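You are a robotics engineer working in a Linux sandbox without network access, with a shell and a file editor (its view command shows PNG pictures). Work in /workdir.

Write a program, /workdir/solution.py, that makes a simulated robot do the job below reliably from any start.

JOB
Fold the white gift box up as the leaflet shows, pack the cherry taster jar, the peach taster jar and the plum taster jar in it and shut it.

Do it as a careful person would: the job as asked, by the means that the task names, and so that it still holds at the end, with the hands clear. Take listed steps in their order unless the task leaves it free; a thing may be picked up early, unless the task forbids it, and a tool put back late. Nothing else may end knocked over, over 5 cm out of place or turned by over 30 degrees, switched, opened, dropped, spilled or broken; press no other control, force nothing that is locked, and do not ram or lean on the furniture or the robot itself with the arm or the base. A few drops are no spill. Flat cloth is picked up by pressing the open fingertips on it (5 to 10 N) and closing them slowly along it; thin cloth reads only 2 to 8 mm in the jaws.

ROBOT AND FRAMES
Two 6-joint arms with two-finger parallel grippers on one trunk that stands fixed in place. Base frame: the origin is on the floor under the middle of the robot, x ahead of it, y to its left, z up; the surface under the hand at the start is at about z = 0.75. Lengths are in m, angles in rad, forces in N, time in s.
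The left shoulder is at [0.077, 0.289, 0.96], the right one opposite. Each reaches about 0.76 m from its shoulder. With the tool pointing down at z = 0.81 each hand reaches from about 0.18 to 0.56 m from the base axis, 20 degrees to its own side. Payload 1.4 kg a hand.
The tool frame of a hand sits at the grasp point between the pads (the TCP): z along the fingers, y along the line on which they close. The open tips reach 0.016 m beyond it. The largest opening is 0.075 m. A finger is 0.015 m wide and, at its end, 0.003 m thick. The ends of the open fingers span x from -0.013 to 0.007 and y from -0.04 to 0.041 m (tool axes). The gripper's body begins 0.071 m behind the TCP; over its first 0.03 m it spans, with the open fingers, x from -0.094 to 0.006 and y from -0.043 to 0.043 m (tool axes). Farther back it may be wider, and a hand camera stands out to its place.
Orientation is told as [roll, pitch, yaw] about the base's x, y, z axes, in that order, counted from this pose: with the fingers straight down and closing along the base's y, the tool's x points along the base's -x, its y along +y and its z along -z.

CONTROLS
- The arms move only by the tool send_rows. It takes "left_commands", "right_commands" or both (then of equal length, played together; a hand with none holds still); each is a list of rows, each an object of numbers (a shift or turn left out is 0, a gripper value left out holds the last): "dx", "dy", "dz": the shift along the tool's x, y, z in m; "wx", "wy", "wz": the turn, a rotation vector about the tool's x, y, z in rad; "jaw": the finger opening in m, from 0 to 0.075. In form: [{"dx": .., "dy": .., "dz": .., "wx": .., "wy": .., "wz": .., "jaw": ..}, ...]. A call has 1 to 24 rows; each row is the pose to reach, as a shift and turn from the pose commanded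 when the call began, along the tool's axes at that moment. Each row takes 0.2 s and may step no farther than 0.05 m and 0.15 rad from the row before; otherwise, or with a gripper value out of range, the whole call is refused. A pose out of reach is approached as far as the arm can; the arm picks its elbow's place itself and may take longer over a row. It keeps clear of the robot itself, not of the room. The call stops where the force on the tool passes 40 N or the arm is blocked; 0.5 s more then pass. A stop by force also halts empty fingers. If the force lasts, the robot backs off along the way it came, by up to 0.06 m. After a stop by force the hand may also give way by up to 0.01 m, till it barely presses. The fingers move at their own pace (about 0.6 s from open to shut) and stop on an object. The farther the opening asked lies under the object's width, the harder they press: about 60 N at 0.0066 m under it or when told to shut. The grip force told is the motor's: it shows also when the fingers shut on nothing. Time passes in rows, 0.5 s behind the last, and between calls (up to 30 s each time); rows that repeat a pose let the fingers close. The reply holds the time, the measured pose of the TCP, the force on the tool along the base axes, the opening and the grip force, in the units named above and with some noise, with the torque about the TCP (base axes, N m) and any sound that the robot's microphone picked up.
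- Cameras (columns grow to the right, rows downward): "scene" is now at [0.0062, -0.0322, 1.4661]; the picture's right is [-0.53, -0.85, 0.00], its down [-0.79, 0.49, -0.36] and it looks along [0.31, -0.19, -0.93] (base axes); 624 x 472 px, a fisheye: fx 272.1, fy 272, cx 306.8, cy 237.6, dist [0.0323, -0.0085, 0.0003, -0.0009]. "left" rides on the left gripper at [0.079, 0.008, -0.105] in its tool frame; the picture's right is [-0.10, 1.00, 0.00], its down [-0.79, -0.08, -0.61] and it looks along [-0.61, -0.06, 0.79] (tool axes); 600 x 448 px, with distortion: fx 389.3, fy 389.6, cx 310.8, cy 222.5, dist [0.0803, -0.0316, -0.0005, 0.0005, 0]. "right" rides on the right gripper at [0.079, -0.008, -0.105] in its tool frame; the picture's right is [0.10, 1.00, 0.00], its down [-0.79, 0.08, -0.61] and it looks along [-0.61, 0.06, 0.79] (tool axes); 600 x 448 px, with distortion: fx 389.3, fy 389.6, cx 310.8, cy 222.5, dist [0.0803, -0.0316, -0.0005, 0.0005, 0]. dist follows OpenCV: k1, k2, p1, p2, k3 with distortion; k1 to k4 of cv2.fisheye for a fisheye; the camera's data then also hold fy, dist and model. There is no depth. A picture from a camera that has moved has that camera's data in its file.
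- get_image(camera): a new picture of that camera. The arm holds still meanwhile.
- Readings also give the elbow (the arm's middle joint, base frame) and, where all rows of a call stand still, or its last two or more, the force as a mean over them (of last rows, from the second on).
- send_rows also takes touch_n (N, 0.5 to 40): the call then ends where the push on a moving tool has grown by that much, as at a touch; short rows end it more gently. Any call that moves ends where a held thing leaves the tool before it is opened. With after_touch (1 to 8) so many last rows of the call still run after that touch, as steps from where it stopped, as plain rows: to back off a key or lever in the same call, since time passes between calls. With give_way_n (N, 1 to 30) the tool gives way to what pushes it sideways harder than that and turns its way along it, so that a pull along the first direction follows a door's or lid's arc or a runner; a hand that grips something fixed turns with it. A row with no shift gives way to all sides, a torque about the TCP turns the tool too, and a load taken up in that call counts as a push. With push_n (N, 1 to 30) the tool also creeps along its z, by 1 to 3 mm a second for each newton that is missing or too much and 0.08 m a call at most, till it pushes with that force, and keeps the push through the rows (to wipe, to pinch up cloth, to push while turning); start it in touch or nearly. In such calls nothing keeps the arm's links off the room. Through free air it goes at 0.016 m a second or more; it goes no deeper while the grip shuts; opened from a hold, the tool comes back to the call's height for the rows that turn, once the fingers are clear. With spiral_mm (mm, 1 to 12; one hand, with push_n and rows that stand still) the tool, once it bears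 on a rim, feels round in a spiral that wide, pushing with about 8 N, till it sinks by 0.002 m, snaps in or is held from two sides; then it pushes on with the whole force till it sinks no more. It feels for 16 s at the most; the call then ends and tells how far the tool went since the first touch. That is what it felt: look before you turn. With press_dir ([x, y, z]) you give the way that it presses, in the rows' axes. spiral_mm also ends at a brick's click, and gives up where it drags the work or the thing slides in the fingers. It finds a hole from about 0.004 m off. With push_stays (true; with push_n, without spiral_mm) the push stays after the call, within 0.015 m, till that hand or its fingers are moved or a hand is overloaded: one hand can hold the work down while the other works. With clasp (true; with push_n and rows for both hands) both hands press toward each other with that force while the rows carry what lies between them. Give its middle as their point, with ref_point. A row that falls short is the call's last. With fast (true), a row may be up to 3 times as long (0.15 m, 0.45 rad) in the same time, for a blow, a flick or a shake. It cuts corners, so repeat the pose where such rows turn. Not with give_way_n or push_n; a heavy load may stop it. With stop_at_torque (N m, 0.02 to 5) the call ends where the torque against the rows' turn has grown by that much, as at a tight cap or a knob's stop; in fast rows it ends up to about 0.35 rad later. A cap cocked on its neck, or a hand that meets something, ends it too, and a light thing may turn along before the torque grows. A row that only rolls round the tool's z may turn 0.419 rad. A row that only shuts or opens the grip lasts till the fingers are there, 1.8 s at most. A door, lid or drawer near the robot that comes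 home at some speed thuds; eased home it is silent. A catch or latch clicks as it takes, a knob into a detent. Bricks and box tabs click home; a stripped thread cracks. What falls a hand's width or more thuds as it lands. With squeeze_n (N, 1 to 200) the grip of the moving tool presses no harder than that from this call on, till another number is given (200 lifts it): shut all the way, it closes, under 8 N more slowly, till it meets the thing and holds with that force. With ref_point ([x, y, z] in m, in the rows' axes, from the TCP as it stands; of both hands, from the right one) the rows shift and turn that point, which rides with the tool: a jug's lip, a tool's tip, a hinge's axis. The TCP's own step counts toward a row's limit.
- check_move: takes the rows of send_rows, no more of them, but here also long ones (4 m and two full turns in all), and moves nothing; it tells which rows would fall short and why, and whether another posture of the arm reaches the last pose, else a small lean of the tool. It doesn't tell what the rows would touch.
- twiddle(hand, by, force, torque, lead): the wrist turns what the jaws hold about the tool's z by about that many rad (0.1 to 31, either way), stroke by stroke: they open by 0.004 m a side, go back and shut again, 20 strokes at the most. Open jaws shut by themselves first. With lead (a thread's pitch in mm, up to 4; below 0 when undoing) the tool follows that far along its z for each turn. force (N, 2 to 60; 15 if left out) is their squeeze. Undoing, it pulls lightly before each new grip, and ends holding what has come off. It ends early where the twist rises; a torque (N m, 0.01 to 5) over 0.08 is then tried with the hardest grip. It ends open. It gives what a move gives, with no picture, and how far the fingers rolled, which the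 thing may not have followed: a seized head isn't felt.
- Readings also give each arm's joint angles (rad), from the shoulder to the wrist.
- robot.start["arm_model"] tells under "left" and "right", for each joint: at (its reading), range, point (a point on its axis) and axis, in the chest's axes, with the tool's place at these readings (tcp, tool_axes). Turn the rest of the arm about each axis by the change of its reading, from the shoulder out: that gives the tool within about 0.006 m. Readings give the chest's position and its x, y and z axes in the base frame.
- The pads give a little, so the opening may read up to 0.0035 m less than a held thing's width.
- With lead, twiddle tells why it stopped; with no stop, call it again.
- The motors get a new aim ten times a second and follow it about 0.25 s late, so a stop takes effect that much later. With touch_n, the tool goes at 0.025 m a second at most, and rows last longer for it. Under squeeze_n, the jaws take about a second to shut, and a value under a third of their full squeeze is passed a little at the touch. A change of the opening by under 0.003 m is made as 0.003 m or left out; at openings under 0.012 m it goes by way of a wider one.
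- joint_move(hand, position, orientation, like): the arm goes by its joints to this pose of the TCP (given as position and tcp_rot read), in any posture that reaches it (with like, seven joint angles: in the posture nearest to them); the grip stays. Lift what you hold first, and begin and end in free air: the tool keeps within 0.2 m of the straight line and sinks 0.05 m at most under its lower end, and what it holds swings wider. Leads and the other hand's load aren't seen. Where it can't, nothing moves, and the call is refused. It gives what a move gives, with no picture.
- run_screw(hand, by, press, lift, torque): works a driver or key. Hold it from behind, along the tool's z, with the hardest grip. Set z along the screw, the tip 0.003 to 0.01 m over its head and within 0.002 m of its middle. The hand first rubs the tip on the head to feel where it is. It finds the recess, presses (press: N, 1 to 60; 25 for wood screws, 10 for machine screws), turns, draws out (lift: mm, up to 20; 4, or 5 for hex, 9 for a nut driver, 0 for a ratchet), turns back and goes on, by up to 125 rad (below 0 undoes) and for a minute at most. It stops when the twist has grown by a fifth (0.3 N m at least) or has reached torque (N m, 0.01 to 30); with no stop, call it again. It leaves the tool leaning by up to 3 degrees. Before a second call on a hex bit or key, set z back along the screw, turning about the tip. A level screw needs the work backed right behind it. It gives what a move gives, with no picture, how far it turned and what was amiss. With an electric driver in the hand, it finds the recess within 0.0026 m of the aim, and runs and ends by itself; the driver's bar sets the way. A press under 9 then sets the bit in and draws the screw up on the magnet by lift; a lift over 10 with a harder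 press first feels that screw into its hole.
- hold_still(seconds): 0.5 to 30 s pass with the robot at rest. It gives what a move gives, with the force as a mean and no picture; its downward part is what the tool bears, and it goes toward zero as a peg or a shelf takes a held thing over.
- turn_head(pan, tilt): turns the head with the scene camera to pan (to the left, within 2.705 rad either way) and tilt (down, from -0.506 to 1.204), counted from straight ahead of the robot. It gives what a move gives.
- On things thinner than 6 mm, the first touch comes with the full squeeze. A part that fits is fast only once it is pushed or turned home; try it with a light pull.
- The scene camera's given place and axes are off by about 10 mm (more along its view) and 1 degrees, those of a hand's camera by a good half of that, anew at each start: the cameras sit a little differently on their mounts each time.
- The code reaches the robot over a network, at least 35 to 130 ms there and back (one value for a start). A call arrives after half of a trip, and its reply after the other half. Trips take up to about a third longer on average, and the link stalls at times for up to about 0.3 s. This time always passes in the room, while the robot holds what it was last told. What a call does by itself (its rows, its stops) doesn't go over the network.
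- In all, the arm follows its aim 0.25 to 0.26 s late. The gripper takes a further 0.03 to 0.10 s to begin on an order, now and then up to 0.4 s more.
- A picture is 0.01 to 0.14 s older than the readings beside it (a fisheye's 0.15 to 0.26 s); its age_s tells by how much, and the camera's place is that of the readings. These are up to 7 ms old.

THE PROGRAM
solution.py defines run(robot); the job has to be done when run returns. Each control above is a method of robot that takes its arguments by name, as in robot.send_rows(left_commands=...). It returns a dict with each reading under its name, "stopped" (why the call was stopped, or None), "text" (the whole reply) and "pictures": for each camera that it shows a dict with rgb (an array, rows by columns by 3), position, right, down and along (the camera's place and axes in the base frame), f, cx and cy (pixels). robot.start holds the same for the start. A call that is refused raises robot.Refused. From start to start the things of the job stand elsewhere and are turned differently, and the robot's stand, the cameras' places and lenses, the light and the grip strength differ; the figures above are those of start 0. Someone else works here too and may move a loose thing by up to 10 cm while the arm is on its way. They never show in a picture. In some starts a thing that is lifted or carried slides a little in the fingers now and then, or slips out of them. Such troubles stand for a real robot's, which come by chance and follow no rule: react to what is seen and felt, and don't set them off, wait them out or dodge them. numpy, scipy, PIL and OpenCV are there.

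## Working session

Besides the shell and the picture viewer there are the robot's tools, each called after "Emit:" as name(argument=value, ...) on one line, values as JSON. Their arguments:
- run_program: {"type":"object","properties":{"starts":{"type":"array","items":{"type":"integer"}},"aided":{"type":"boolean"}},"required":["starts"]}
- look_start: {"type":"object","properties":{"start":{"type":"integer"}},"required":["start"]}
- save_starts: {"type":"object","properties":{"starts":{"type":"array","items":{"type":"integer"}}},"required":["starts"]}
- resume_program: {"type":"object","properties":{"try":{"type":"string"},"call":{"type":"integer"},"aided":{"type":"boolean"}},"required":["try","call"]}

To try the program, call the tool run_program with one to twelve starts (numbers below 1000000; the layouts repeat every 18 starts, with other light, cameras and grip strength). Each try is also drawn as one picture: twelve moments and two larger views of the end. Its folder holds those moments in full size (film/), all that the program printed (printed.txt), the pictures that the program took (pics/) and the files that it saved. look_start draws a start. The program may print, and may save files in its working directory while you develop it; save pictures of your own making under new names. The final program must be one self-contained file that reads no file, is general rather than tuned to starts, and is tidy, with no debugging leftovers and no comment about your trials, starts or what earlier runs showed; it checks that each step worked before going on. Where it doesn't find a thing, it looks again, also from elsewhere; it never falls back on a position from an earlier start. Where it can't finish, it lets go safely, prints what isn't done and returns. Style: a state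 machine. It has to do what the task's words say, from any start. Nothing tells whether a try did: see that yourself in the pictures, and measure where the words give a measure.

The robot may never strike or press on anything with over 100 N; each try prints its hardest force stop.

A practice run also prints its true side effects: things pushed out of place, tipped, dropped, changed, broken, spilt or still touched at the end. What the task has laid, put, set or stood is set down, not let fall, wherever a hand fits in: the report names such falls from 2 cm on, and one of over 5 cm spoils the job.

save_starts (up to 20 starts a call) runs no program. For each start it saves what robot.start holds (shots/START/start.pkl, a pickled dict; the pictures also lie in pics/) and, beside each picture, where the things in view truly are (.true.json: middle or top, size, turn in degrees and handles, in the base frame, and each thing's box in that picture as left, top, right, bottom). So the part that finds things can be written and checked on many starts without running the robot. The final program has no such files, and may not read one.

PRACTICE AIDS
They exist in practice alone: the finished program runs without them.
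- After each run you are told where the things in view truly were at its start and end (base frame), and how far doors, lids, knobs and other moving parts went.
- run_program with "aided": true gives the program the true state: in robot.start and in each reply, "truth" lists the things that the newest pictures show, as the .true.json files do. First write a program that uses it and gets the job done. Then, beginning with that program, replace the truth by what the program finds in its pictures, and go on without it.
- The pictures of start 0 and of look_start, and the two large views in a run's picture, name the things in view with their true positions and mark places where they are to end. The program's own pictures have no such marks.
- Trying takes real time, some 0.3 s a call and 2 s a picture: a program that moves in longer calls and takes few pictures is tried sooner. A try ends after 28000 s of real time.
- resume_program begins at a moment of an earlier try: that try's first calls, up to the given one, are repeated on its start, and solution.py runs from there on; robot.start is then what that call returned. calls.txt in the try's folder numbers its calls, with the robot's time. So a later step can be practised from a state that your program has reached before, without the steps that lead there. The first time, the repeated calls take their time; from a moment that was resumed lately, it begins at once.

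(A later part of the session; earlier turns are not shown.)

```bash
cd /workdir && wc -l src/*.py && cat src/kin.py src/cam.py src/geo.py
```

```text
   77 src/cal.py
   58 src/cam.py
  183 src/cell.py
  147 src/dbg.py
   80 src/find.py
  123 src/geo.py
   66 src/jobs.py
  237 src/kin.py
  243 src/motions.py
  188 src/plan.py
   91 src/rig.py
  120 src/rig0.py
  123 src/step.py
  156 src/track.py
 1892 total
import re
from functools import cached_property
from itertools import groupby

import numpy as np
import cv2
from scipy.optimize import least_squares
from scipy.spatial.transform import Rotation

MM = 0.001
DEG = np.pi / 180
TABLE = 0.75
DOWN = np.diag([-1.0, 1.0, -1.0])
EX, EY, EZ = np.eye(3)
RANDOM = np.random.default_rng(0)


# ---------------------------------------------------------------- poses (single or stacked)

def norm(v):
    return np.linalg.norm(v, axis=-1)


def unit(v):
    return np.asarray(v, float) / (norm(v)[..., None] + 1e-12)


def vec(*parts):
    return np.stack(np.broadcast_arrays(*parts), -1).astype(float)


def wrap(a):
    return (a + np.pi) % (2 * np.pi) - np.pi


def skew(v):
    return np.cross(np.eye(3), v[..., None, :])


def turn(v):
    """The rotation matrix of a rotation vector."""
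    K, a = skew(unit(v)), norm(v)[..., None, None]
    return np.eye(3) + np.sin(a) * K + (1 - np.cos(a)) * (K @ K)


def rotvec(R):
    return Rotation.from_matrix(R).as_rotvec()


def pose(R, p):
    T = np.zeros(np.broadcast_shapes(np.shape(R)[:-2], np.shape(p)[:-1]) + (4, 4))
    T[..., :3, :3], T[..., :3, 3], T[..., 3, 3] = R, p, 1
    return T


def rotate(T, v):
    return (T[..., :3, :3] @ np.asarray(v, float)[..., None])[..., 0]


def inv(T):
    R = np.swapaxes(T[..., :3, :3], -1, -2)
    return pose(R, -rotate(R, T[..., :3, 3]))


def apply(T, pts):
    """Carry one point, or rows of points, by a pose."""
    if np.ndim(pts) == 1:
        return rotate(T, pts) + T[..., :3, 3]
    return pts @ np.swapaxes(T[..., :3, :3], -1, -2) + T[..., None, :3, 3]


def shifted(T, d):
    return pose(T[..., :3, :3], T[..., :3, 3] + d)


def nudged(T, d):
    """A pose turned about its own origin by d[:3] and shifted by d[3:], both in the base's axes."""
    return pose(turn(d[:3]) @ T[:3, :3], T[:3, 3] + d[3:])


def difference(A, B):
    """The nudge that takes B to A."""
    return np.r_[rotvec(A[:3, :3] @ B[:3, :3].T), A[:3, 3] - B[:3, 3]]


def on_table(x, y, yaw):
    return pose(turn(vec(0, 0, yaw)), vec(x, y, TABLE))


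def heading(T):
    return np.arctan2(T[1, 0], T[0, 0])


# ---------------------------------------------------------------- arms

class Chain:
    """Kinematics of one arm: a yaw joint, three pitch joints, a side bend and a roll."""
    LIVE = [0, 1, 3, 4, 5, 6]

    def __init__(self, start, side):
        m = start["arm_model"][side]
        chest = pose(np.array(start["chest axes"]).T, start["chest position"])
        self.at = np.array(m["at"])[self.LIVE]
        self.lo, self.hi = np.array(m["range"])[self.LIVE].T
        self.point = P = apply(chest, np.array(m["point"])[self.LIVE])
        self.axis = unit(rotate(chest, np.array(m["axis"])[self.LIVE]))
        self.lines = np.stack([np.c_[P, np.ones(6)], np.c_[self.axis, np.zeros(6)]], -1)
        self.twist = pose(skew(self.axis), np.cross(P, self.axis)) - np.diag([0, 0, 0, 1])
        self.tool = chest @ pose(Rotation.from_matrix(np.array(m["tool_axes"]).T).as_matrix(), m["tcp"])
        wrist = P[5] + self.axis[5] * ((P[4] - P[5]) @ self.axis[5])
        self.wrist = apply(inv(self.tool), wrist)
        self.shoulder = norm(P[1, :2] - P[0, :2]), P[1, 2]
        self.links = norm(P[2] - P[1]), norm(P[3] - P[2]), norm(wrist - P[3])
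        self.zero = self.angles(self.tool)[0]
        self.sign = np.sign(np.diag(self.angles(self.forward(self.at + 0.02 * np.eye(6))[0])[0] - self.zero))

    def forward(self, q):
        """The tool's pose, and a point and the direction of each joint's axis."""
        a = (q - self.at)[..., None, None]
        joints = np.eye(4) + np.sin(a) * self.twist + (1 - np.cos(a)) * (self.twist @ self.twist)
        for i in range(1, 6):
            joints[..., i, :, :] = joints[..., i - 1, :, :] @ joints[..., i, :, :]
        lines = joints[..., :3, :] @ self.lines
        return joints[..., 5, :, :] @ self.tool, lines[..., 0], lines[..., 1]

    def angles(self, T):
        """Geometric joint angles for tool poses, and the length of reach left over."""
        R, W = T[..., :3, :3], apply(T, self.wrist)
        dx, dy = W[..., 0] - self.point[0, 0], W[..., 1] - self.point[0, 1]
        yaw = np.arctan2(dy, dx)
        c, s = np.cos(yaw)[..., None], np.sin(yaw)[..., None]
        out, side = R[..., 0, :] * c + R[..., 1, :] * s, R[..., 1, :] * c - R[..., 0, :] * s
        dip = np.arctan2(-R[..., 2, 2], out[..., 2])
        upper, fore, hand = self.links
        r = np.hypot(dx, dy) - hand * np.cos(dip) - self.shoulder[0]
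        z = W[..., 2] + hand * np.sin(dip) - self.shoulder[1]
        span, aim = np.hypot(r, z), np.arctan2(-z, r)
        first = aim - np.arccos(np.clip((upper ** 2 + span ** 2 - fore ** 2) / (2 * upper * span), -1, 1))
        second = aim + np.arccos(np.clip((fore ** 2 + span ** 2 - upper ** 2) / (2 * fore * span), -1, 1))
        u = -out * np.sin(dip)[..., None] - R[..., 2, :] * np.cos(dip)[..., None]
        bend, roll = np.arcsin(np.clip(side[..., 2], -1, 1)), np.arctan2(u[..., 1], u[..., 0])
        return vec(yaw, first, second - first, dip - second, bend, roll), upper + fore - span

    def inverse(self, T):
        """Joint angles for tool poses, and the length of reach left over."""
        g, spare = self.angles(T)
        middle = (self.lo + self.hi) / 2
        return middle + wrap(self.at + self.sign * (g - self.zero) - middle), spare


TIP = np.array([0, 0, 16 * MM])
WIDE = 75 * MM
STIFFNESS = np.array([80.0, 80, 80, 10, 10, 10])


class Arm:
    """One arm: its readings, and how its true pose differs from them."""
    # Joint offsets (6), sag of the four loaded joints (4), lean (2) and shift (3) of the base, camera mount (6).
    USUAL = np.r_[np.zeros(6), 0.0012, 0.001, 0.008, 0.01, 0, -0.019, np.zeros(9)]
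    SPREAD = np.r_[0.008, 0.01, 0.01, 0.06, 0.04, 0.04, 0.0007, 0.0007, 0.004, 0.004,
                   0.006, 0.006, 0.02, 0.012, 0.012, 0.012, 0.012, 0.012, 0.004, 0.004, 0.006]
    # What each joint carries, in kg lumped at the joints and at the hand's middle.
    MASSES = np.triu(np.tile([0, 0.6, 1.1, 0.5, 0.5, 0, 1.2], (6, 1)))

    def __init__(self, start, side):
        self.side, self.chain = side, Chain(start, side)
        self.error = self.USUAL.copy()
        self.read(start)
        self.aim, self.jaw = self.reading, self.gap
        self.lens = View(start["pictures"][side])
        self.nominal_mount = inv(self.reading) @ self.lens.T
        self.astray = False

    def read(self, reply):
        s = self.side
        self.reading = pose(Rotation.from_euler("xyz", reply[s + "_tcp_rot"]).as_matrix() @ DOWN, reply[s + "_position"])
        self.gap, self.grip = reply[s + "_finger_gap"], reply[s + "_finger_force"]

    def base(self):
        R, foot = turn(np.r_[self.error[10:12], 0]), self.chain.point[0]
        return pose(R, foot - R @ foot + self.error[12:15])

    def bend(self, q):
        """True joint angles less their readings."""
        T, P, axes = self.chain.forward(q)
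        masses = self.MASSES @ np.concatenate([P, apply(T, [-0.038, 0, -0.115])[..., None, :]], -2)
        moments = masses - self.MASSES.sum(1)[:, None] * P
        weight = 9.81 * (moments[..., 0] * axes[..., 1] - moments[..., 1] * axes[..., 0])
        return self.error[:6] + weight * np.r_[0, self.error[6:10], 0]

    def true_joints(self, reading):
        q = self.chain.inverse(reading)[0]
        return q + self.bend(q)

    def tool_at(self, q):
        return self.base() @ self.chain.forward(q)[0]

    @property
    def q(self):
        return self.true_joints(self.reading)

    @property
    def tool(self):
        return self.tool_at(self.q)

    @property
    def mount(self):
        return self.nominal_mount @ pose(turn(self.error[15:18]), self.error[18:])

    def camera(self, read):
        """The true pose of the hand's camera, from the pose that comes with a picture."""
        return self.tool_at(self.true_joints(read @ inv(self.nominal_mount))) @ self.mount

    def solve(self, T):
        """True joint angles for true tool poses, and their least distance from a limit (below 0: out of reach)."""
        q, spare = self.chain.inverse(inv(self.base()) @ T)
        return q, np.minimum(self.leeway(q), 10 * spare - 0.05)

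    def leeway(self, q):
        offset = self.error[:6]
        return np.minimum(q - self.chain.lo - np.maximum(offset, 0), self.chain.hi + np.minimum(offset, 0) - q).min(-1)

    def levers(self, q):
        """How each joint moves and turns the fingertips."""
        T, points, axes = self.chain.forward(q)
        return np.concatenate([np.cross(axes, apply(T, TIP)[..., None, :] - points), axes], -1)

    def give(self, q, load):
        """How far the soft joints trail their aims while the fingertips exert a force and a torque."""
        return (self.levers(q) * load[..., None, :]).sum(-1) / STIFFNESS

    def push(self):
        """The force that the fingertips exert, from how far the joints trail their aims."""
        q = self.chain.inverse(self.reading)[0]
        trust = 1 / np.array([0.6, 0.8, 0.6, 0.1, 0.1, 0.1])
        torque = STIFFNESS * (self.chain.inverse(self.aim)[0] - q)
        return np.linalg.lstsq(self.levers(q)[:, :3] * trust[:, None], torque * trust, rcond=None)[0]


# ---------------------------------------------------------------- cameras

class View:
    """A picture with its camera model."""

    def __init__(self, pic):
        self.rgb = pic["rgb"]
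        R = np.array([pic["right"], pic["down"], pic["along"]], float).T
        self.T = pose(Rotation.from_matrix(R).as_matrix(), pic["position"])
        self.f = np.array([pic["f"], pic.get("fy", pic["f"])], float)
        self.c = np.array([pic["cx"], pic["cy"]], float)
        self.k = np.r_[pic.get("dist", []), np.zeros(5)][:5]
        self.fisheye = pic.get("model") == "fisheye"
        self.size = np.array(self.rgb.shape[1::-1])

    def pixels(self, P):
        """Pixels of points given in the camera's own frame."""
        k = self.k
        if self.fisheye:
            r = np.hypot(P[..., 0], P[..., 1]) + 1e-12
            a = np.arctan2(r, P[..., 2])
            s = a * a
            xy = P[..., :2] * (a * (1 + s * (k[0] + s * (k[1] + s * (k[2] + s * k[3])))) / r)[..., None]
        else:
            xy = P[..., :2] / np.maximum(P[..., 2:], 1e-3)
            x, y = xy[..., 0], xy[..., 1]
            s = np.minimum(x * x + y * y, 1.5)
            g = 1 + s * (k[0] + s * (k[1] + s * k[4]))
            xy = np.stack([x * g + 2 * k[2] * x * y + k[3] * (s + 2 * x * x),
                           y * g + k[2] * (s + 2 * y * y) + 2 * k[3] * x * y], -1)
        return xy * self.f + self.c

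    def project(self, pts, T=None):
        return self.pixels(apply(inv(self.T if T is None else T), pts))

    def rays(self, px):
        """Unit rays through pixels, in the camera's own frame."""
        px = np.asarray(px, float).reshape(-1, 1, 2)
        K = np.array([[self.f[0], 0, self.c[0]], [0, self.f[1], self.c[1]], [0, 0, 1]])
        if self.fisheye:
            xy = cv2.fisheye.undistortPoints(px, K, self.k[:4].copy())
        else:
            xy = cv2.undistortPoints(px, K, self.k)
        d = np.c_[xy.reshape(-1, 2), np.ones(len(px))]
        return d / np.linalg.norm(d, axis=1, keepdims=True)

    def on_level(self, px, z, T=None):
        """Where the rays through pixels meet the level z."""
        T = self.T if T is None else T
        d = self.rays(px) @ T[:3, :3].T
        return T[:3, 3] + d * ((z - T[2, 3]) / d[:, 2])[:, None]

    def sample(self, pts, img=None, T=None):
        """The picture's values at a 2-d array of points."""
        px = self.project(pts, T).astype(np.float32)
        return cv2.remap(self.rgb if img is None else img, px[..., 0], px[..., 1], cv2.INTER_LINEAR)


# ---------------------------------------------------------------- the box

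CARD = 3 * MM
CREASE = 1.9  # N m to be asked for per metre of crease


class Panel:
    """One panel of the flat blank: its outline, and the crease that joins it to its parent."""

    def __init__(self, name, parent, pivot, out, outline, creases):
        self.name, self.parent = name, parent
        self.pivot = np.r_[np.array(pivot) * MM, CARD / 2]
        self.out = np.r_[out, 0.0]
        self.axis = np.cross(self.out, EZ)
        self.outline = np.array(outline, float) * MM
        self.creases = creases
        self.moment = CREASE * np.ptp(self.outline @ self.axis[:2])
        hull = cv2.convexHull(self.outline.astype(np.float32))[:, 0]
        along = np.roll(hull, -1, 0) - hull
        self.normals = unit(np.c_[along[:, 1], -along[:, 0]]).astype(np.float32)
        self.offsets = (self.normals * hull).sum(1)

    def beyond(self, pts):
        """How far points (3 by n) of the flat frame lie outside the outline."""
        return (self.normals @ pts[:2] - self.offsets[:, None]).max(0)


def make_panels():
    """The mailer's blank; x runs along the front wall, y toward the lid, sizes in millimetres."""
    def both(half):
        return half + [(-x, y) for x, y in half[::-1]]

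    def flip(outline, sx, sy=1):
        return [(sx * x, sy * y) for x, y in outline]

    ear = [(90.5, 54.3), (133, 54.3), (137.2, 58.5), (137.2, 94.4), (112.3, 108.7), (90.5, 110.3)]
    wing = [(82.5, 114.5), (90, 116), (99, 119.5), (108, 125.3), (117, 133.5), (125, 143.5), (133.7, 156.5),
            (133.7, 186.8), (82.5, 205)]
    inner = [(160.8, -48.7), (219.8, -45.7), (219.8, -9), (222.8, -9), (222.8, 9), (219.8, 9), (219.8, 45.7), (160.8, 48.7)]
    notch = [(90.5, -51.5), (90.5, -112.4), (10.5, -112.4), (7.4, -105), (0.1, -101.9)]
    tuck = [(77.4, 211.4), (77.4, 245.5), (74.6, 256), (66.9, 263.7), (56.4, 266.5)]
    panels = [Panel("floor", None, (0, 0), (1, 0), both([(93.3, -51.5), (93.3, 51.5)]), (0, 1, 2, 3)),
              Panel("front", "floor", (0, -51.5), (0, -1), both(notch), (0, 8, 9)),
              Panel("back", "floor", (0, 51.5), (0, 1), both([(90.5, 51.5), (90.5, 112.4)]), (0, 1, 2, 3)),
              Panel("lid", "back", (0, 112.4), (0, 1), both([(82.5, 112.4), (82.5, 211.4)]), (0, 1, 2, 3)),
              Panel("tuck", "lid", (0, 211.4), (0, 1), both(tuck), (9,))]
    for s in (1, -1):
        out = (s, 0)
        panels += [
            Panel(("front ear", s), "front", (89.6 * s, 0), out, flip(ear, s, -1), (5,)),
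            Panel(("back ear", s), "back", (89.6 * s, 0), out, flip(ear, s), (5,)),
            Panel(("wing", s), "lid", (81.6 * s, 0), out, flip(wing, s), (8,)),
            Panel(("outer", s), "floor", (93.3 * s, 0), out,
                  flip([(93.3, -52.8), (154.3, -52.8), (154.3, 52.8), (93.3, 52.8)], s), (1, 3)),
            Panel(("top", s), ("outer", s), (154.3 * s, 0), out,
                  flip([(154.3, -49), (160.8, -49), (160.8, 49), (154.3, 49)], s), (1, 3)),
            Panel(("inner", s), ("top", s), (160.8 * s, 0), out, flip(inner, s), (7,))]
    return panels


PANELS = make_panels()
INDEX = {p.name: i for i, p in enumerate(PANELS)}
CREASE_AXES = np.array([p.axis for p in PANELS])


class Box:
    """The pose of the box's floor, the angle of every crease, and where these carry each panel."""

    def __init__(self, T, angles=None):
        self.T = T
        self.angles = np.zeros(len(PANELS)) if angles is None else np.array(angles, float)
        frames = [T]
        for p, R in zip(PANELS[1:], turn(CREASE_AXES * self.angles[:, None])[1:]):
            frames.append(frames[INDEX[p.parent]] @ pose(R, p.pivot - R @ p.pivot))
        self.frames = np.array(frames)

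    def __getitem__(self, name):
        return self.angles[INDEX[name]] / DEG

    def folded(self, changes):
        angles = self.angles.copy()
        for name, degrees in changes.items():
            angles[INDEX[name]] = degrees * DEG
        return Box(self.T, angles)

    def at(self, T):
        return Box(T, self.angles)

    def spot(self, name, x, y, z):
        """Where a point of a panel is, given in millimetres on the flat blank; z is 0 on its outer face."""
        return rotate(self.frames[INDEX[name]], vec(x, y, z) * MM) + self.frames[INDEX[name], :3, 3]

    def corners(self):
        return [apply(F, np.c_[p.outline, np.zeros(len(p.outline))]) for p, F in zip(PANELS, self.frames)]

    def seat(self):
        """Where the floor lies when it is pressed flat on the table."""
        normal = self.T[:3, 2]
        level = turn(unit(np.cross(normal, EZ)) * np.arccos(min(normal[2], 1))) @ self.T[:3, :3]
        low = np.array([0, -np.sign(self.T[2, 1]) * 51.5 * MM, 0])
        return on_table(*(apply(self.T, low) - level @ low)[:2], heading(level))

    def flat(self, name="floor"):
        """The box in the frame of its seat, with one panel lying on the table."""
        return self.at(inv(self.frames[INDEX[name]]) @ self.T)

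    def local(self):
        return self.at(inv(self.seat()) @ self.T)

    @cached_property
    def raised(self):
        return [(p, F) for p, F, corners in zip(PANELS, inv(self.frames).astype(np.float32), self.corners()) if corners[:, 2].max() > CARD]

    def distance(self, pts, touched=(), free=False):
        """How far points (3 by n) in the seat's frame are from the table and from every raised panel."""
        nearest = pts[2] - np.float32(CARD / 2)
        for p, F in self.raised:
            flat = F[:3, :3] @ pts + F[:3, 3:]
            gap = np.hypot(np.maximum(p.beyond(flat), 0), flat[2] - CARD / 2)
            nearest = np.minimum(nearest, gap + free if p.name in touched else gap)
        return nearest - CARD / 2
```

```bash
cd /workdir && cat src/step.py src/motions.py
```

```text
# ---------------------------------------------------------------- planning a step for one or two hands

class Key:
    """A pose of a hand in the frame of the box's seat, for many candidate plans at once.

    Keys are played by stage; those of two hands in the same stage are played together.
    """

    def __init__(self, stage, T, jaw, box, force=np.zeros(3), touched=(), depth=30 * MM, torque=np.zeros(3), speed=0.1, rest=0, **options):
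        self.stage, self.T, self.jaw, self.box, self.touched, self.depth = stage, T, jaw, box, touched, depth
        self.force, self.torque = (np.broadcast_to(v, T.shape[:-2] + (3,)) for v in (force, torque))
        self.pace = dict(speed=speed, rest=rest, **options)

    def load(self, seat):
        return np.concatenate([rotate(seat, self.force), rotate(seat, self.torque)], -1)


def moments(all_keys):
    """The keys in their order; each moment tells for the hands that move which of their keys they go to."""
    order = []
    for stage in sorted({key.stage for keys in all_keys for key in keys}):
        lists = [[(hand, i) for i, key in enumerate(keys) if key.stage == stage] for hand, keys in enumerate(all_keys)]
        order += [dict(pairs) for pairs in zip(*filter(None, lists))]
    return order


class Job:
    """What the hands do in one step, the holding hand first, and the search for the details of their motions.

    A plan is a row of numbers: those of each motion, then the x, y and yaw of the box's seat.
    """

    def __init__(self, cell, *motions):
        self.cell, self.motions = cell, motions
        self.lo, self.hi = np.array([b for m in motions for b in m.bounds], float).T
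        self.cuts = np.cumsum([len(m.bounds) for m in motions])

    def keys(self, x):
        return [m.keys(*part) for m, part in zip(self.motions, np.split(x.T, self.cuts))]

    def reach(self, arm, seats, keys):
        """An arm's joint angles at its keys, how far they give there, and the room that is left to its limits."""
        T, load = seats @ np.array([key.T for key in keys]), np.array([key.load(seats) for key in keys])
        q, leeway = arm.solve(T)
        levers = arm.levers(q)
        give = (levers * load[..., None, :]).sum(-1) / STIFFNESS
        lag, tips = norm((levers[..., :3] * give[..., None]).sum(-2)), apply(T, TIP)
        borne = np.where(tips[..., 2] < TABLE + 10 * MM, self.cell.inside_table(tips) / (8 * MM), 9)
        jumps = abs(np.diff(q, axis=0)).max(2)
        return q, give, np.vstack([leeway / 0.07, arm.leeway(q + give) / 0.07, (78 * MM - lag) / (7 * MM), borne, (1.3 - jumps) / 0.25]).T

    def rooms(self, arms, x):
        """All the room that plans leave, and what else speaks against them."""
        seats, all_keys = on_table(*x[:, -3:].T), self.keys(x)
        rooms, centres, now, seen = [], [], {}, set()
        for arm, keys in zip(arms, all_keys):
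            q, give, room = self.reach(arm, seats, keys)
            centres.append(both_balls(arm, q, np.array([[key.jaw] for key in keys]), give))
            rooms += [room, room_among(centres[-1][0], self.cell.obstacles).min(0)]
        for moment in moments(all_keys):
            for hand, i in moment.items():
                now[hand] = all_keys[hand][i], centres[hand][:, i]
            box = all_keys[hand][i].box or box
            for key, at in now.values():
                if (id(key.T), key.jaw, id(box)) not in seen:
                    rooms.append(room_at(at[0], box, seats, key.touched, key.depth))
                    seen.add((id(key.T), key.jaw, id(box)))
            if len(now) == 2:
                rooms.append(room_between(now[0][1], now[1][1]))
        flaws = self.motions[0].strain(*all_keys)
        for m, part in zip(self.motions, np.split(x.T, self.cuts)):
            flaws = flaws + m.flaws(*part)
            rooms += [np.transpose([room]) for room in m.rooms(*part)]
        return np.hstack(rooms), np.transpose(flaws)

    def shortfalls(self, arms, x):
        rooms, flaws = self.rooms(arms, x)
        return np.c_[lack(rooms), flaws, -flaws, self.cell.seat_lack(on_table(*x[:, -3:].T))]

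    def guesses(self, arms, lo, hi, count):
        """Random plans that are within easy reach: for each of some seats the best few of many draws for each hand."""
        seats = RANDOM.uniform(lo[-3:], hi[-3:], (400, 3))
        seats = seats[np.argsort(cost_of(self.cell.seat_lack(on_table(*seats.T))))[:40]]
        x = RANDOM.uniform(lo, hi, (1600, len(lo)))
        x[:, -3:] = np.repeat(seats, 40, 0)
        parts, total = [], 0
        for arm, keys, part in zip(arms, self.keys(x), np.split(x, self.cuts, 1)):
            cost = cost_of(lack(self.reach(arm, on_table(*x[:, -3:].T), keys)[2])).reshape(40, 40)
            best = (np.argsort(cost)[:, :5] + 40 * np.arange(40)[:, None]).ravel()
            parts.append(part[best])
            total = total + cost.ravel()[best]
        x = np.hstack(parts + [np.repeat(seats, 5, 0)])[np.argsort(total)[:100]]
        return x[np.argsort(cost_of(self.shortfalls(arms, x)))[:count]]

    def search(self, arms, roam, rounds, first=None):
        """A plan for these arms, with the box where it is or up to a distance away."""
        seat = self.cell.box.seat()
        here, span = np.r_[seat[:2, 3], heading(seat)], roam * np.array([1, 1, 14])
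        lo, hi = np.r_[self.lo, here - span], np.r_[self.hi, here + span]
        x = self.guesses(arms, lo, hi, rounds[0]) if first is None else [np.clip(first, lo, hi)]
        return Choice(self, arms, *descend(lambda x: self.shortfalls(arms, x), x, lo, hi, rounds))

    def best(self, roam=0.0, effort=2):
        """Search with each arm in each part; search again while the best plan is cramped; then polish it."""
        rounds = [5] * 3 + [3] * 3 + [1] * 3
        choices = [self.search(arms, roam, rounds) for arms in (self.cell.arms, self.cell.arms[::-1])]
        for _ in range(effort):
            first = min(choices, key=lambda choice: choice.cost)
            if first.room < 1:
                choices += [self.search(c.arms, roam, rounds) for c in choices[:2] if c.cost < 4 * first.cost + 50]
        first = min(choices, key=lambda choice: choice.cost)
        return self.search(first.arms, roam, [1] * 8, first.x)


class Choice:
    """A job with its details settled."""

    def __init__(self, job, arms, x, cost):
        self.job, self.arms, self.x, self.cost = job, arms, x, cost
        self.room = job.rooms(arms, x[None])[0].min()
        self.seat, self.keys = on_table(*x[-3:]), job.keys(x)


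# ---------------------------------------------------------------- motions of one hand at the box

LEAN, ROLL = (-1.0, 1.0), (-4.0, 4.0)
TURN = [LEAN, LEAN, ROLL]
HOVER = 7 * MM
READY, HOLD, WORK, LEAVE = 0, 10, 20, 30


def raised(T, height):
    return shifted(T, height * EZ)


class Motion:
    """A family of ways for a hand: the bounds of its numbers and, for given numbers, its keys, flaws and rooms."""

    def flaws(self, *numbers):
        return []

    def rooms(self, *numbers):
        return []

    def strain(self, *all_keys):
        return []


def inside(names, x, y):
    """How far, in millimetres, a place on the flat blank lies within one of some panels."""
    return -np.min([PANELS[INDEX[name]].beyond(np.array([x, y]) * MM) for name in names], 0) / MM


class Press(Motion):
    """The shut fingertips hold a panel down on the table."""

    def __init__(self, box, panel, xs, ys, force):
        self.now, self.box, self.panel, self.force = box.local(), box.flat(panel), panel, force
        self.bounds = [xs, ys] + TURN

    def keys(self, x, y, *turned):
        R = tool_turn(*turned)
        T = placed(R, self.box.spot(self.panel, x, y, HOVER / MM))
        touch = placed(R, self.now.spot(self.panel, x, y, 8))
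        above = backed(touch, 35 * MM)
        return [Key(HOLD, above, 0, self.now), Key(HOLD, touch, 0, self.now), Key(HOLD + 1, T, 0, self.box, self.force, speed=0.06, rest=1),
                Key(LEAVE, T, 0, None), Key(LEAVE, above, 0, None)]

    def flaws(self, x, y, lean_x, lean_y, roll):
        return [1.5 * lean_x, 1.5 * lean_y]

    def strain(self, held, work):
        """How the other hand's push tends to spin the box about this hold."""
        return [np.cross(apply(key.T, TIP) - apply(held[2].T, TIP), key.force)[..., 2] / (12 * MM * norm(self.force)) for key in work]


class Drag(Motion):
    """One of two hands that press lightly on the lying card and slide it over the table."""

    def __init__(self, box, stops):
        self.now, self.box, self.stops = box.local(), box.flat(), stops
        self.lying = [p.name for p, corners in zip(PANELS, self.box.corners()) if corners[:, 2].max() < CARD]
        self.bounds = [(-0.21, 0.21), (-0.1, 0.25)] + TURN * 2

    def keys(self, x, y, *turned):
        start, end = np.array(turned[:3]), np.array(turned[3:])
        tips = [rotate(stop, vec(x, y, HOVER)) + stop[:3, 3] for stop in self.stops]
        poses = [placed(tool_turn(*start + t * (end - start)), tip) for t, tip in zip(np.linspace(0, 1, len(tips)), tips)]
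        boxes = [self.box.at(stop) for stop in self.stops]
        keys = [Key(READY, backed(poses[0], 50 * MM), 0, self.now), Key(HOLD, poses[0], 0, boxes[0], -8 * EZ, speed=0.06, rest=1)]
        for T, box, way in zip(poses[1:], boxes[1:], np.diff(tips, axis=0)):
            keys.append(Key(WORK, T, 0, box, 2 * way / (norm(way)[..., None] + 5 * MM) - 8 * EZ, speed=0.07))
        return keys + [Key(WORK, T, 0, box, -5 * EZ, rest=1), Key(LEAVE, T, 0, box), Key(LEAVE, backed(T, 50 * MM), 0, box)]

    def flaws(self, x, y, *turned):
        return [turned[i] for i in (0, 1, 3, 4)] + [0.5 * (turned[2] - turned[5])]

    def rooms(self, x, y, *turned):
        return [inside(self.lying, x / MM, y / MM) / 9]

    def strain(self, one, other):
        return [np.minimum(norm(apply(one[1].T, TIP) - apply(other[1].T, TIP)) - 0.21, 0) / 0.03]


class Pry(Motion):
    """A finger's pad pushes against the front wall's cut edge and lifts it by friction, turning the floor about the back crease."""
    JAW, LEAN = 40 * MM, 9 * DEG

    def __init__(self, box, push):
        self.states, self.push = [box.folded({"back": a}).flat("back") for a in (0, 10, 21, 32, 44)], push
        self.bounds = [(-78, 78), (0.02, 0.25), (-1, 1)]

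    def keys(self, x, heel, flip):
        R, pad = tool_turn(heel * np.sign(flip), self.LEAN, np.pi * (flip < 0)), vec(0, -np.sign(flip) * self.JAW / 2, TIP[2])
        at = lambda box, beyond: placed(R, box.spot("front", x, -112.4 - beyond, 0) + HOVER * EZ, pad)
        flat, last, touched = self.states[0], self.states[-1], ("front",)
        outside, edge = at(flat, 12), at(flat, 0)
        keys = [Key(WORK, raised(outside, 30 * MM), self.JAW, flat), Key(WORK, outside, self.JAW, flat, -4.5 * EZ, speed=0.06, rest=1),
                Key(WORK, edge, self.JAW, flat, [0, 5, -6], touched, speed=0.04),
                Key(WORK, edge, self.JAW, flat, [0, self.push, -5], touched, speed=0.04)]
        keys += [Key(WORK, at(box, 0), self.JAW, box, rotate(box.T, [0, self.push, -0.5]), touched, speed=0.04) for box in self.states[1:]]
        return keys + [Key(WORK, at(last, 12), self.JAW, last, speed=0.08)]

    def flaws(self, x, heel, flip):
        return [5 * (heel - 0.1)]

    def rooms(self, x, heel, flip):
        return [(abs(x) - 14) / 7]


class Sweep(Motion):
    """The shut fingertips push on a panel's outer face and turn it about its crease."""

    def __init__(self, box, crease, start, end, angle, press=1.0, touched=(), early=False):
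        self.now, self.box, self.crease, self.press = box.local(), box.flat(), crease, press
        self.early, self.touched = early, (crease,) + touched
        first = max(box[crease] + 5, 25)
        self.states = [self.box.folded({crease: a}) for a in np.linspace(first, angle, int((angle - first) / 36) + 2)]
        self.bounds = start + TURN + end + TURN

    def keys(self, *numbers):
        k = INDEX[self.crease]
        start, end = np.array(numbers[:5]), np.array(numbers[5:])
        keys = self.entry(*start)
        for box, t in zip(self.states, np.linspace(0, 1, len(self.states))):
            x, y, *turned = np.r_[start[:2] + t * t * (end - start)[:2], start[2:] + t * (end - start)[2:]]
            R, normal, out = tool_turn(*turned), box.frames[k, :3, 2], rotate(box.frames[k], PANELS[k].out)
            wedge = np.clip(-R[..., 2] @ normal, 0, 0.7)[..., None]
            push = PANELS[k].moment / ((vec(x, y, 0) * MM - PANELS[k].pivot) @ PANELS[k].out)[..., None]
            T = placed(R, box.spot(self.crease, x, y, -4))
            stage = HOLD + 1 if self.early and t == 0 else WORK
            keys.append(Key(stage, T, 0, box, push * (normal - wedge * out) * (1 if t else 0.6), self.touched, speed=0.08))
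        return keys + [Key(WORK, T, 0, box, normal * push * self.press, self.touched, rest=5, dwell=12 * (self.press > 1)),
                       Key(WORK, backed(T, 20 * MM), 0, box, touched=self.touched), Key(WORK, backed(T, 75 * MM), 0, box)]

    def entry(self, x, y, *turned):
        """The way behind the panel, along the fingers."""
        box, stage = (self.now, READY) if self.early else (self.box, WORK)
        R = tool_turn(*turned)
        inside = box.spot(self.crease, x, y, -18)
        inside[..., 2] = np.maximum(inside[..., 2], HOVER)
        T = placed(R, inside)
        return [Key(stage, backed(T, 50 * MM), 0, box), Key(stage, backed(T, 20 * MM), 0, box, speed=0.08), Key(stage, T, 0, box, speed=0.08)]

    def flaws(self, *numbers):
        return [0.5 * (a - b) for a, b in zip(numbers[2:5], numbers[7:])]

    def rooms(self, *numbers):
        start, end = np.array(numbers[:2]), np.array(numbers[5:7])
        return [inside(self.touched, *start + t * (end - start)) / 4 + 1 * (t > 0) for t in np.linspace(0, 1, 5)]


class Stroke(Motion):
    """The shut fingertips lead an ear round, low down and near its end, where its wall yields least."""
    LEVER = 40

    def __init__(self, box, ear, angle):
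        self.box, self.ear = box.flat(), ear
        self.states = [self.box.folded({ear: a}) for a in np.linspace(box[ear] + 5, angle, int((angle - box[ear]) / 28) + 2)]
        self.bounds = [(11, 24)] + TURN * 2

    def keys(self, height, *turned):
        k, start, end = INDEX[self.ear], np.array(turned[:3]), np.array(turned[3:])
        x, y = self.ear[1] * (89.6 + self.LEVER), np.sign(PANELS[k].outline[0, 1]) * (51.5 + height)
        at = lambda box, t, gap: placed(tool_turn(*start + t * (end - start)), box.spot(self.ear, x, y, -gap))
        T, touch = at(self.box, 0, 17), dict(touched=(self.ear,), depth=12 * MM, speed=0.07)
        keys = [Key(WORK, backed(T, 60 * MM), 0, self.box), Key(WORK, backed(T, 25 * MM), 0, self.box, **touch), Key(WORK, T, 0, self.box, **touch)]
        for box, t in zip(self.states, np.linspace(0, 1, len(self.states))):
            T, push = at(box, t, 6), box.frames[k, :3, 2] * PANELS[k].moment / (self.LEVER * MM)
            keys.append(Key(WORK, T, 0, box, push * min(0.4 + 3 * t, 1), **touch))
        away = at(box, 1, 10)
        return keys + [Key(WORK, T, 0, box, push, rest=2, **touch), Key(WORK, away, 0, box, **touch), Key(WORK, raised(away, 30 * MM), 0, box, **touch),
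                       Key(WORK, raised(away, 65 * MM), 0, box)]

    def flaws(self, height, *turned):
        return [(height - 14) / 8] + [0.4 * (a - b) for a, b in zip(turned[:3], turned[3:])]


class Pinch(Motion):
    """The fingers take a panel by its faces and lead it through some states of the box.

    Each stop is a state, a force, the point where that acts (None: at the fingers) and how long to stay.
    """
    OPEN, REACH = 26 * MM, 85 * MM

    def __init__(self, box, panels, xs, ys, ways, stops, stage=WORK):
        self.now, self.panels, self.stops, self.stage = box.local(), panels, stops, stage
        self.bounds = [xs, ys, ways, (-1, 1)]

    def keys(self, x, y, way, flip):
        along, across = vec(np.cos(way), np.sin(way), 0), vec(0, 0, np.sign(flip))
        grip = pose(np.stack([np.cross(across, along), across, along], -1), vec(x, y, 1.5) * MM)
        at = lambda box: box.frames[INDEX[self.panels[0]]] @ grip
        held = dict(touched=self.panels, depth=self.REACH)
        T = at(self.now)
        keys = [Key(HOLD, backed(T, 65 * MM), self.OPEN, self.now), Key(HOLD, T, self.OPEN, self.now, speed=0.08, rest=1),
                Key(HOLD, T, 0, self.now, **held, rest=5, squeeze_n=40)]
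        for box, force, point, dwell in self.stops:
            T = at(box)
            torque = np.zeros(3) if point is None else np.cross(point - apply(T, TIP), force)
            keys.append(Key(self.stage, T, 0, box, force, **held, torque=torque, speed=0.12, dwell=dwell))
        return keys + [Key(LEAVE, T, self.OPEN, None, rest=2), Key(LEAVE, backed(T, 65 * MM), self.OPEN, None)]

    def flaws(self, x, y, way, flip):
        return [0.5 * (way - np.mean(self.bounds[2]))]

    def rooms(self, x, y, way, flip):
        return [inside(self.panels, x + d * np.cos(way), y + d * np.sin(way)) / 5 for d in (-8, 12)] + [(abs(x) - 14) / 7] * ("front" in self.panels)


class Roll(Motion):
    """One open finger raises a side flap and rolls it over; the other comes down outside it, and the two squeeze it home."""
    # Outer wall, wall top and inner wall; the opening; the push along the flap's normal and downward.
    WAY = [((60, 10, 10), WIDE, 2.0, 0), ((88, 13, 13), WIDE, 2.2, 0), ((90, 30, 22), WIDE, 4.0, 0), ((90, 48, 32), WIDE, 3.5, 1),
           ((90, 60, 45), WIDE, 0, 4.5), ((90, 68, 52), 46 * MM, 0, 4.5), ((90, 80, 65), 28 * MM, 0, 3), ((90, 90, 90), 10 * MM, 0, 0)]

    def __init__(self, box, side):
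        self.box, self.side = box.flat(), side
        self.flap = [(name, side) for name in ("outer", "top", "inner")]
        self.ears = {(name, side): 90 for name in ("front ear", "back ear")}
        self.bounds = [(-25, 25), (-0.2, 0.7), (-0.9, 0.9), (-0.9, 0.9), (-1, 1)]

    def keys(self, y, lean, first, last, flip):
        s, keys = self.side, []
        touch = dict(touched=self.flap + list(self.ears), speed=0.06)

        def at(box, jaw, t, gap):
            angle = max(sum(box[name] for name in self.flap), 105) * DEG
            along, normal = vec(s * np.cos(angle), 0, np.sin(angle)), vec(-s * np.sin(angle), 0, np.cos(angle))
            R = turn(vec(0, s * lean * (1 - t), 0)) @ tool_turn(0, first + t * (last - first), np.sign(flip) * np.pi / 2)
            tip = box.spot(self.flap[2], s * 221, y, 0) - 19 * MM * along - gap * MM * normal
            return placed(R, tip, vec(0, s * np.sign(flip) * jaw / 2, TIP[2])), normal

        T = at(self.box, WIDE, 0, 22)[0]
        keys = [Key(WORK, raised(T, 45 * MM), WIDE, self.box), Key(WORK, T, WIDE, self.box), Key(WORK, at(self.box, WIDE, 0, 5)[0], WIDE, self.box, **touch)]
        for i, (angles, jaw, push, down) in enumerate(self.WAY):
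            box = self.box.folded({**dict(zip(self.flap, angles)), **self.ears})
            T, normal = at(box, jaw, min(i / 4, 1), 3 * (i < 4))
            keys.append(Key(WORK, T, jaw, box, push * normal - down * EZ, depth=(30 if i < 4 else 75) * MM, **touch, **(dict(squeeze_n=25) if i > 5 else {})))
        touch["depth"] = 75 * MM
        return keys + [Key(WORK, T, 0, box, **touch, rest=8, squeeze_n=25), Key(WORK, T, 30 * MM, box, **touch, rest=2), Key(WORK, backed(T, 70 * MM), 30 * MM, box)]

    def flaws(self, y, lean, first, last, flip):
        return [y / 15, lean, first - last]
```

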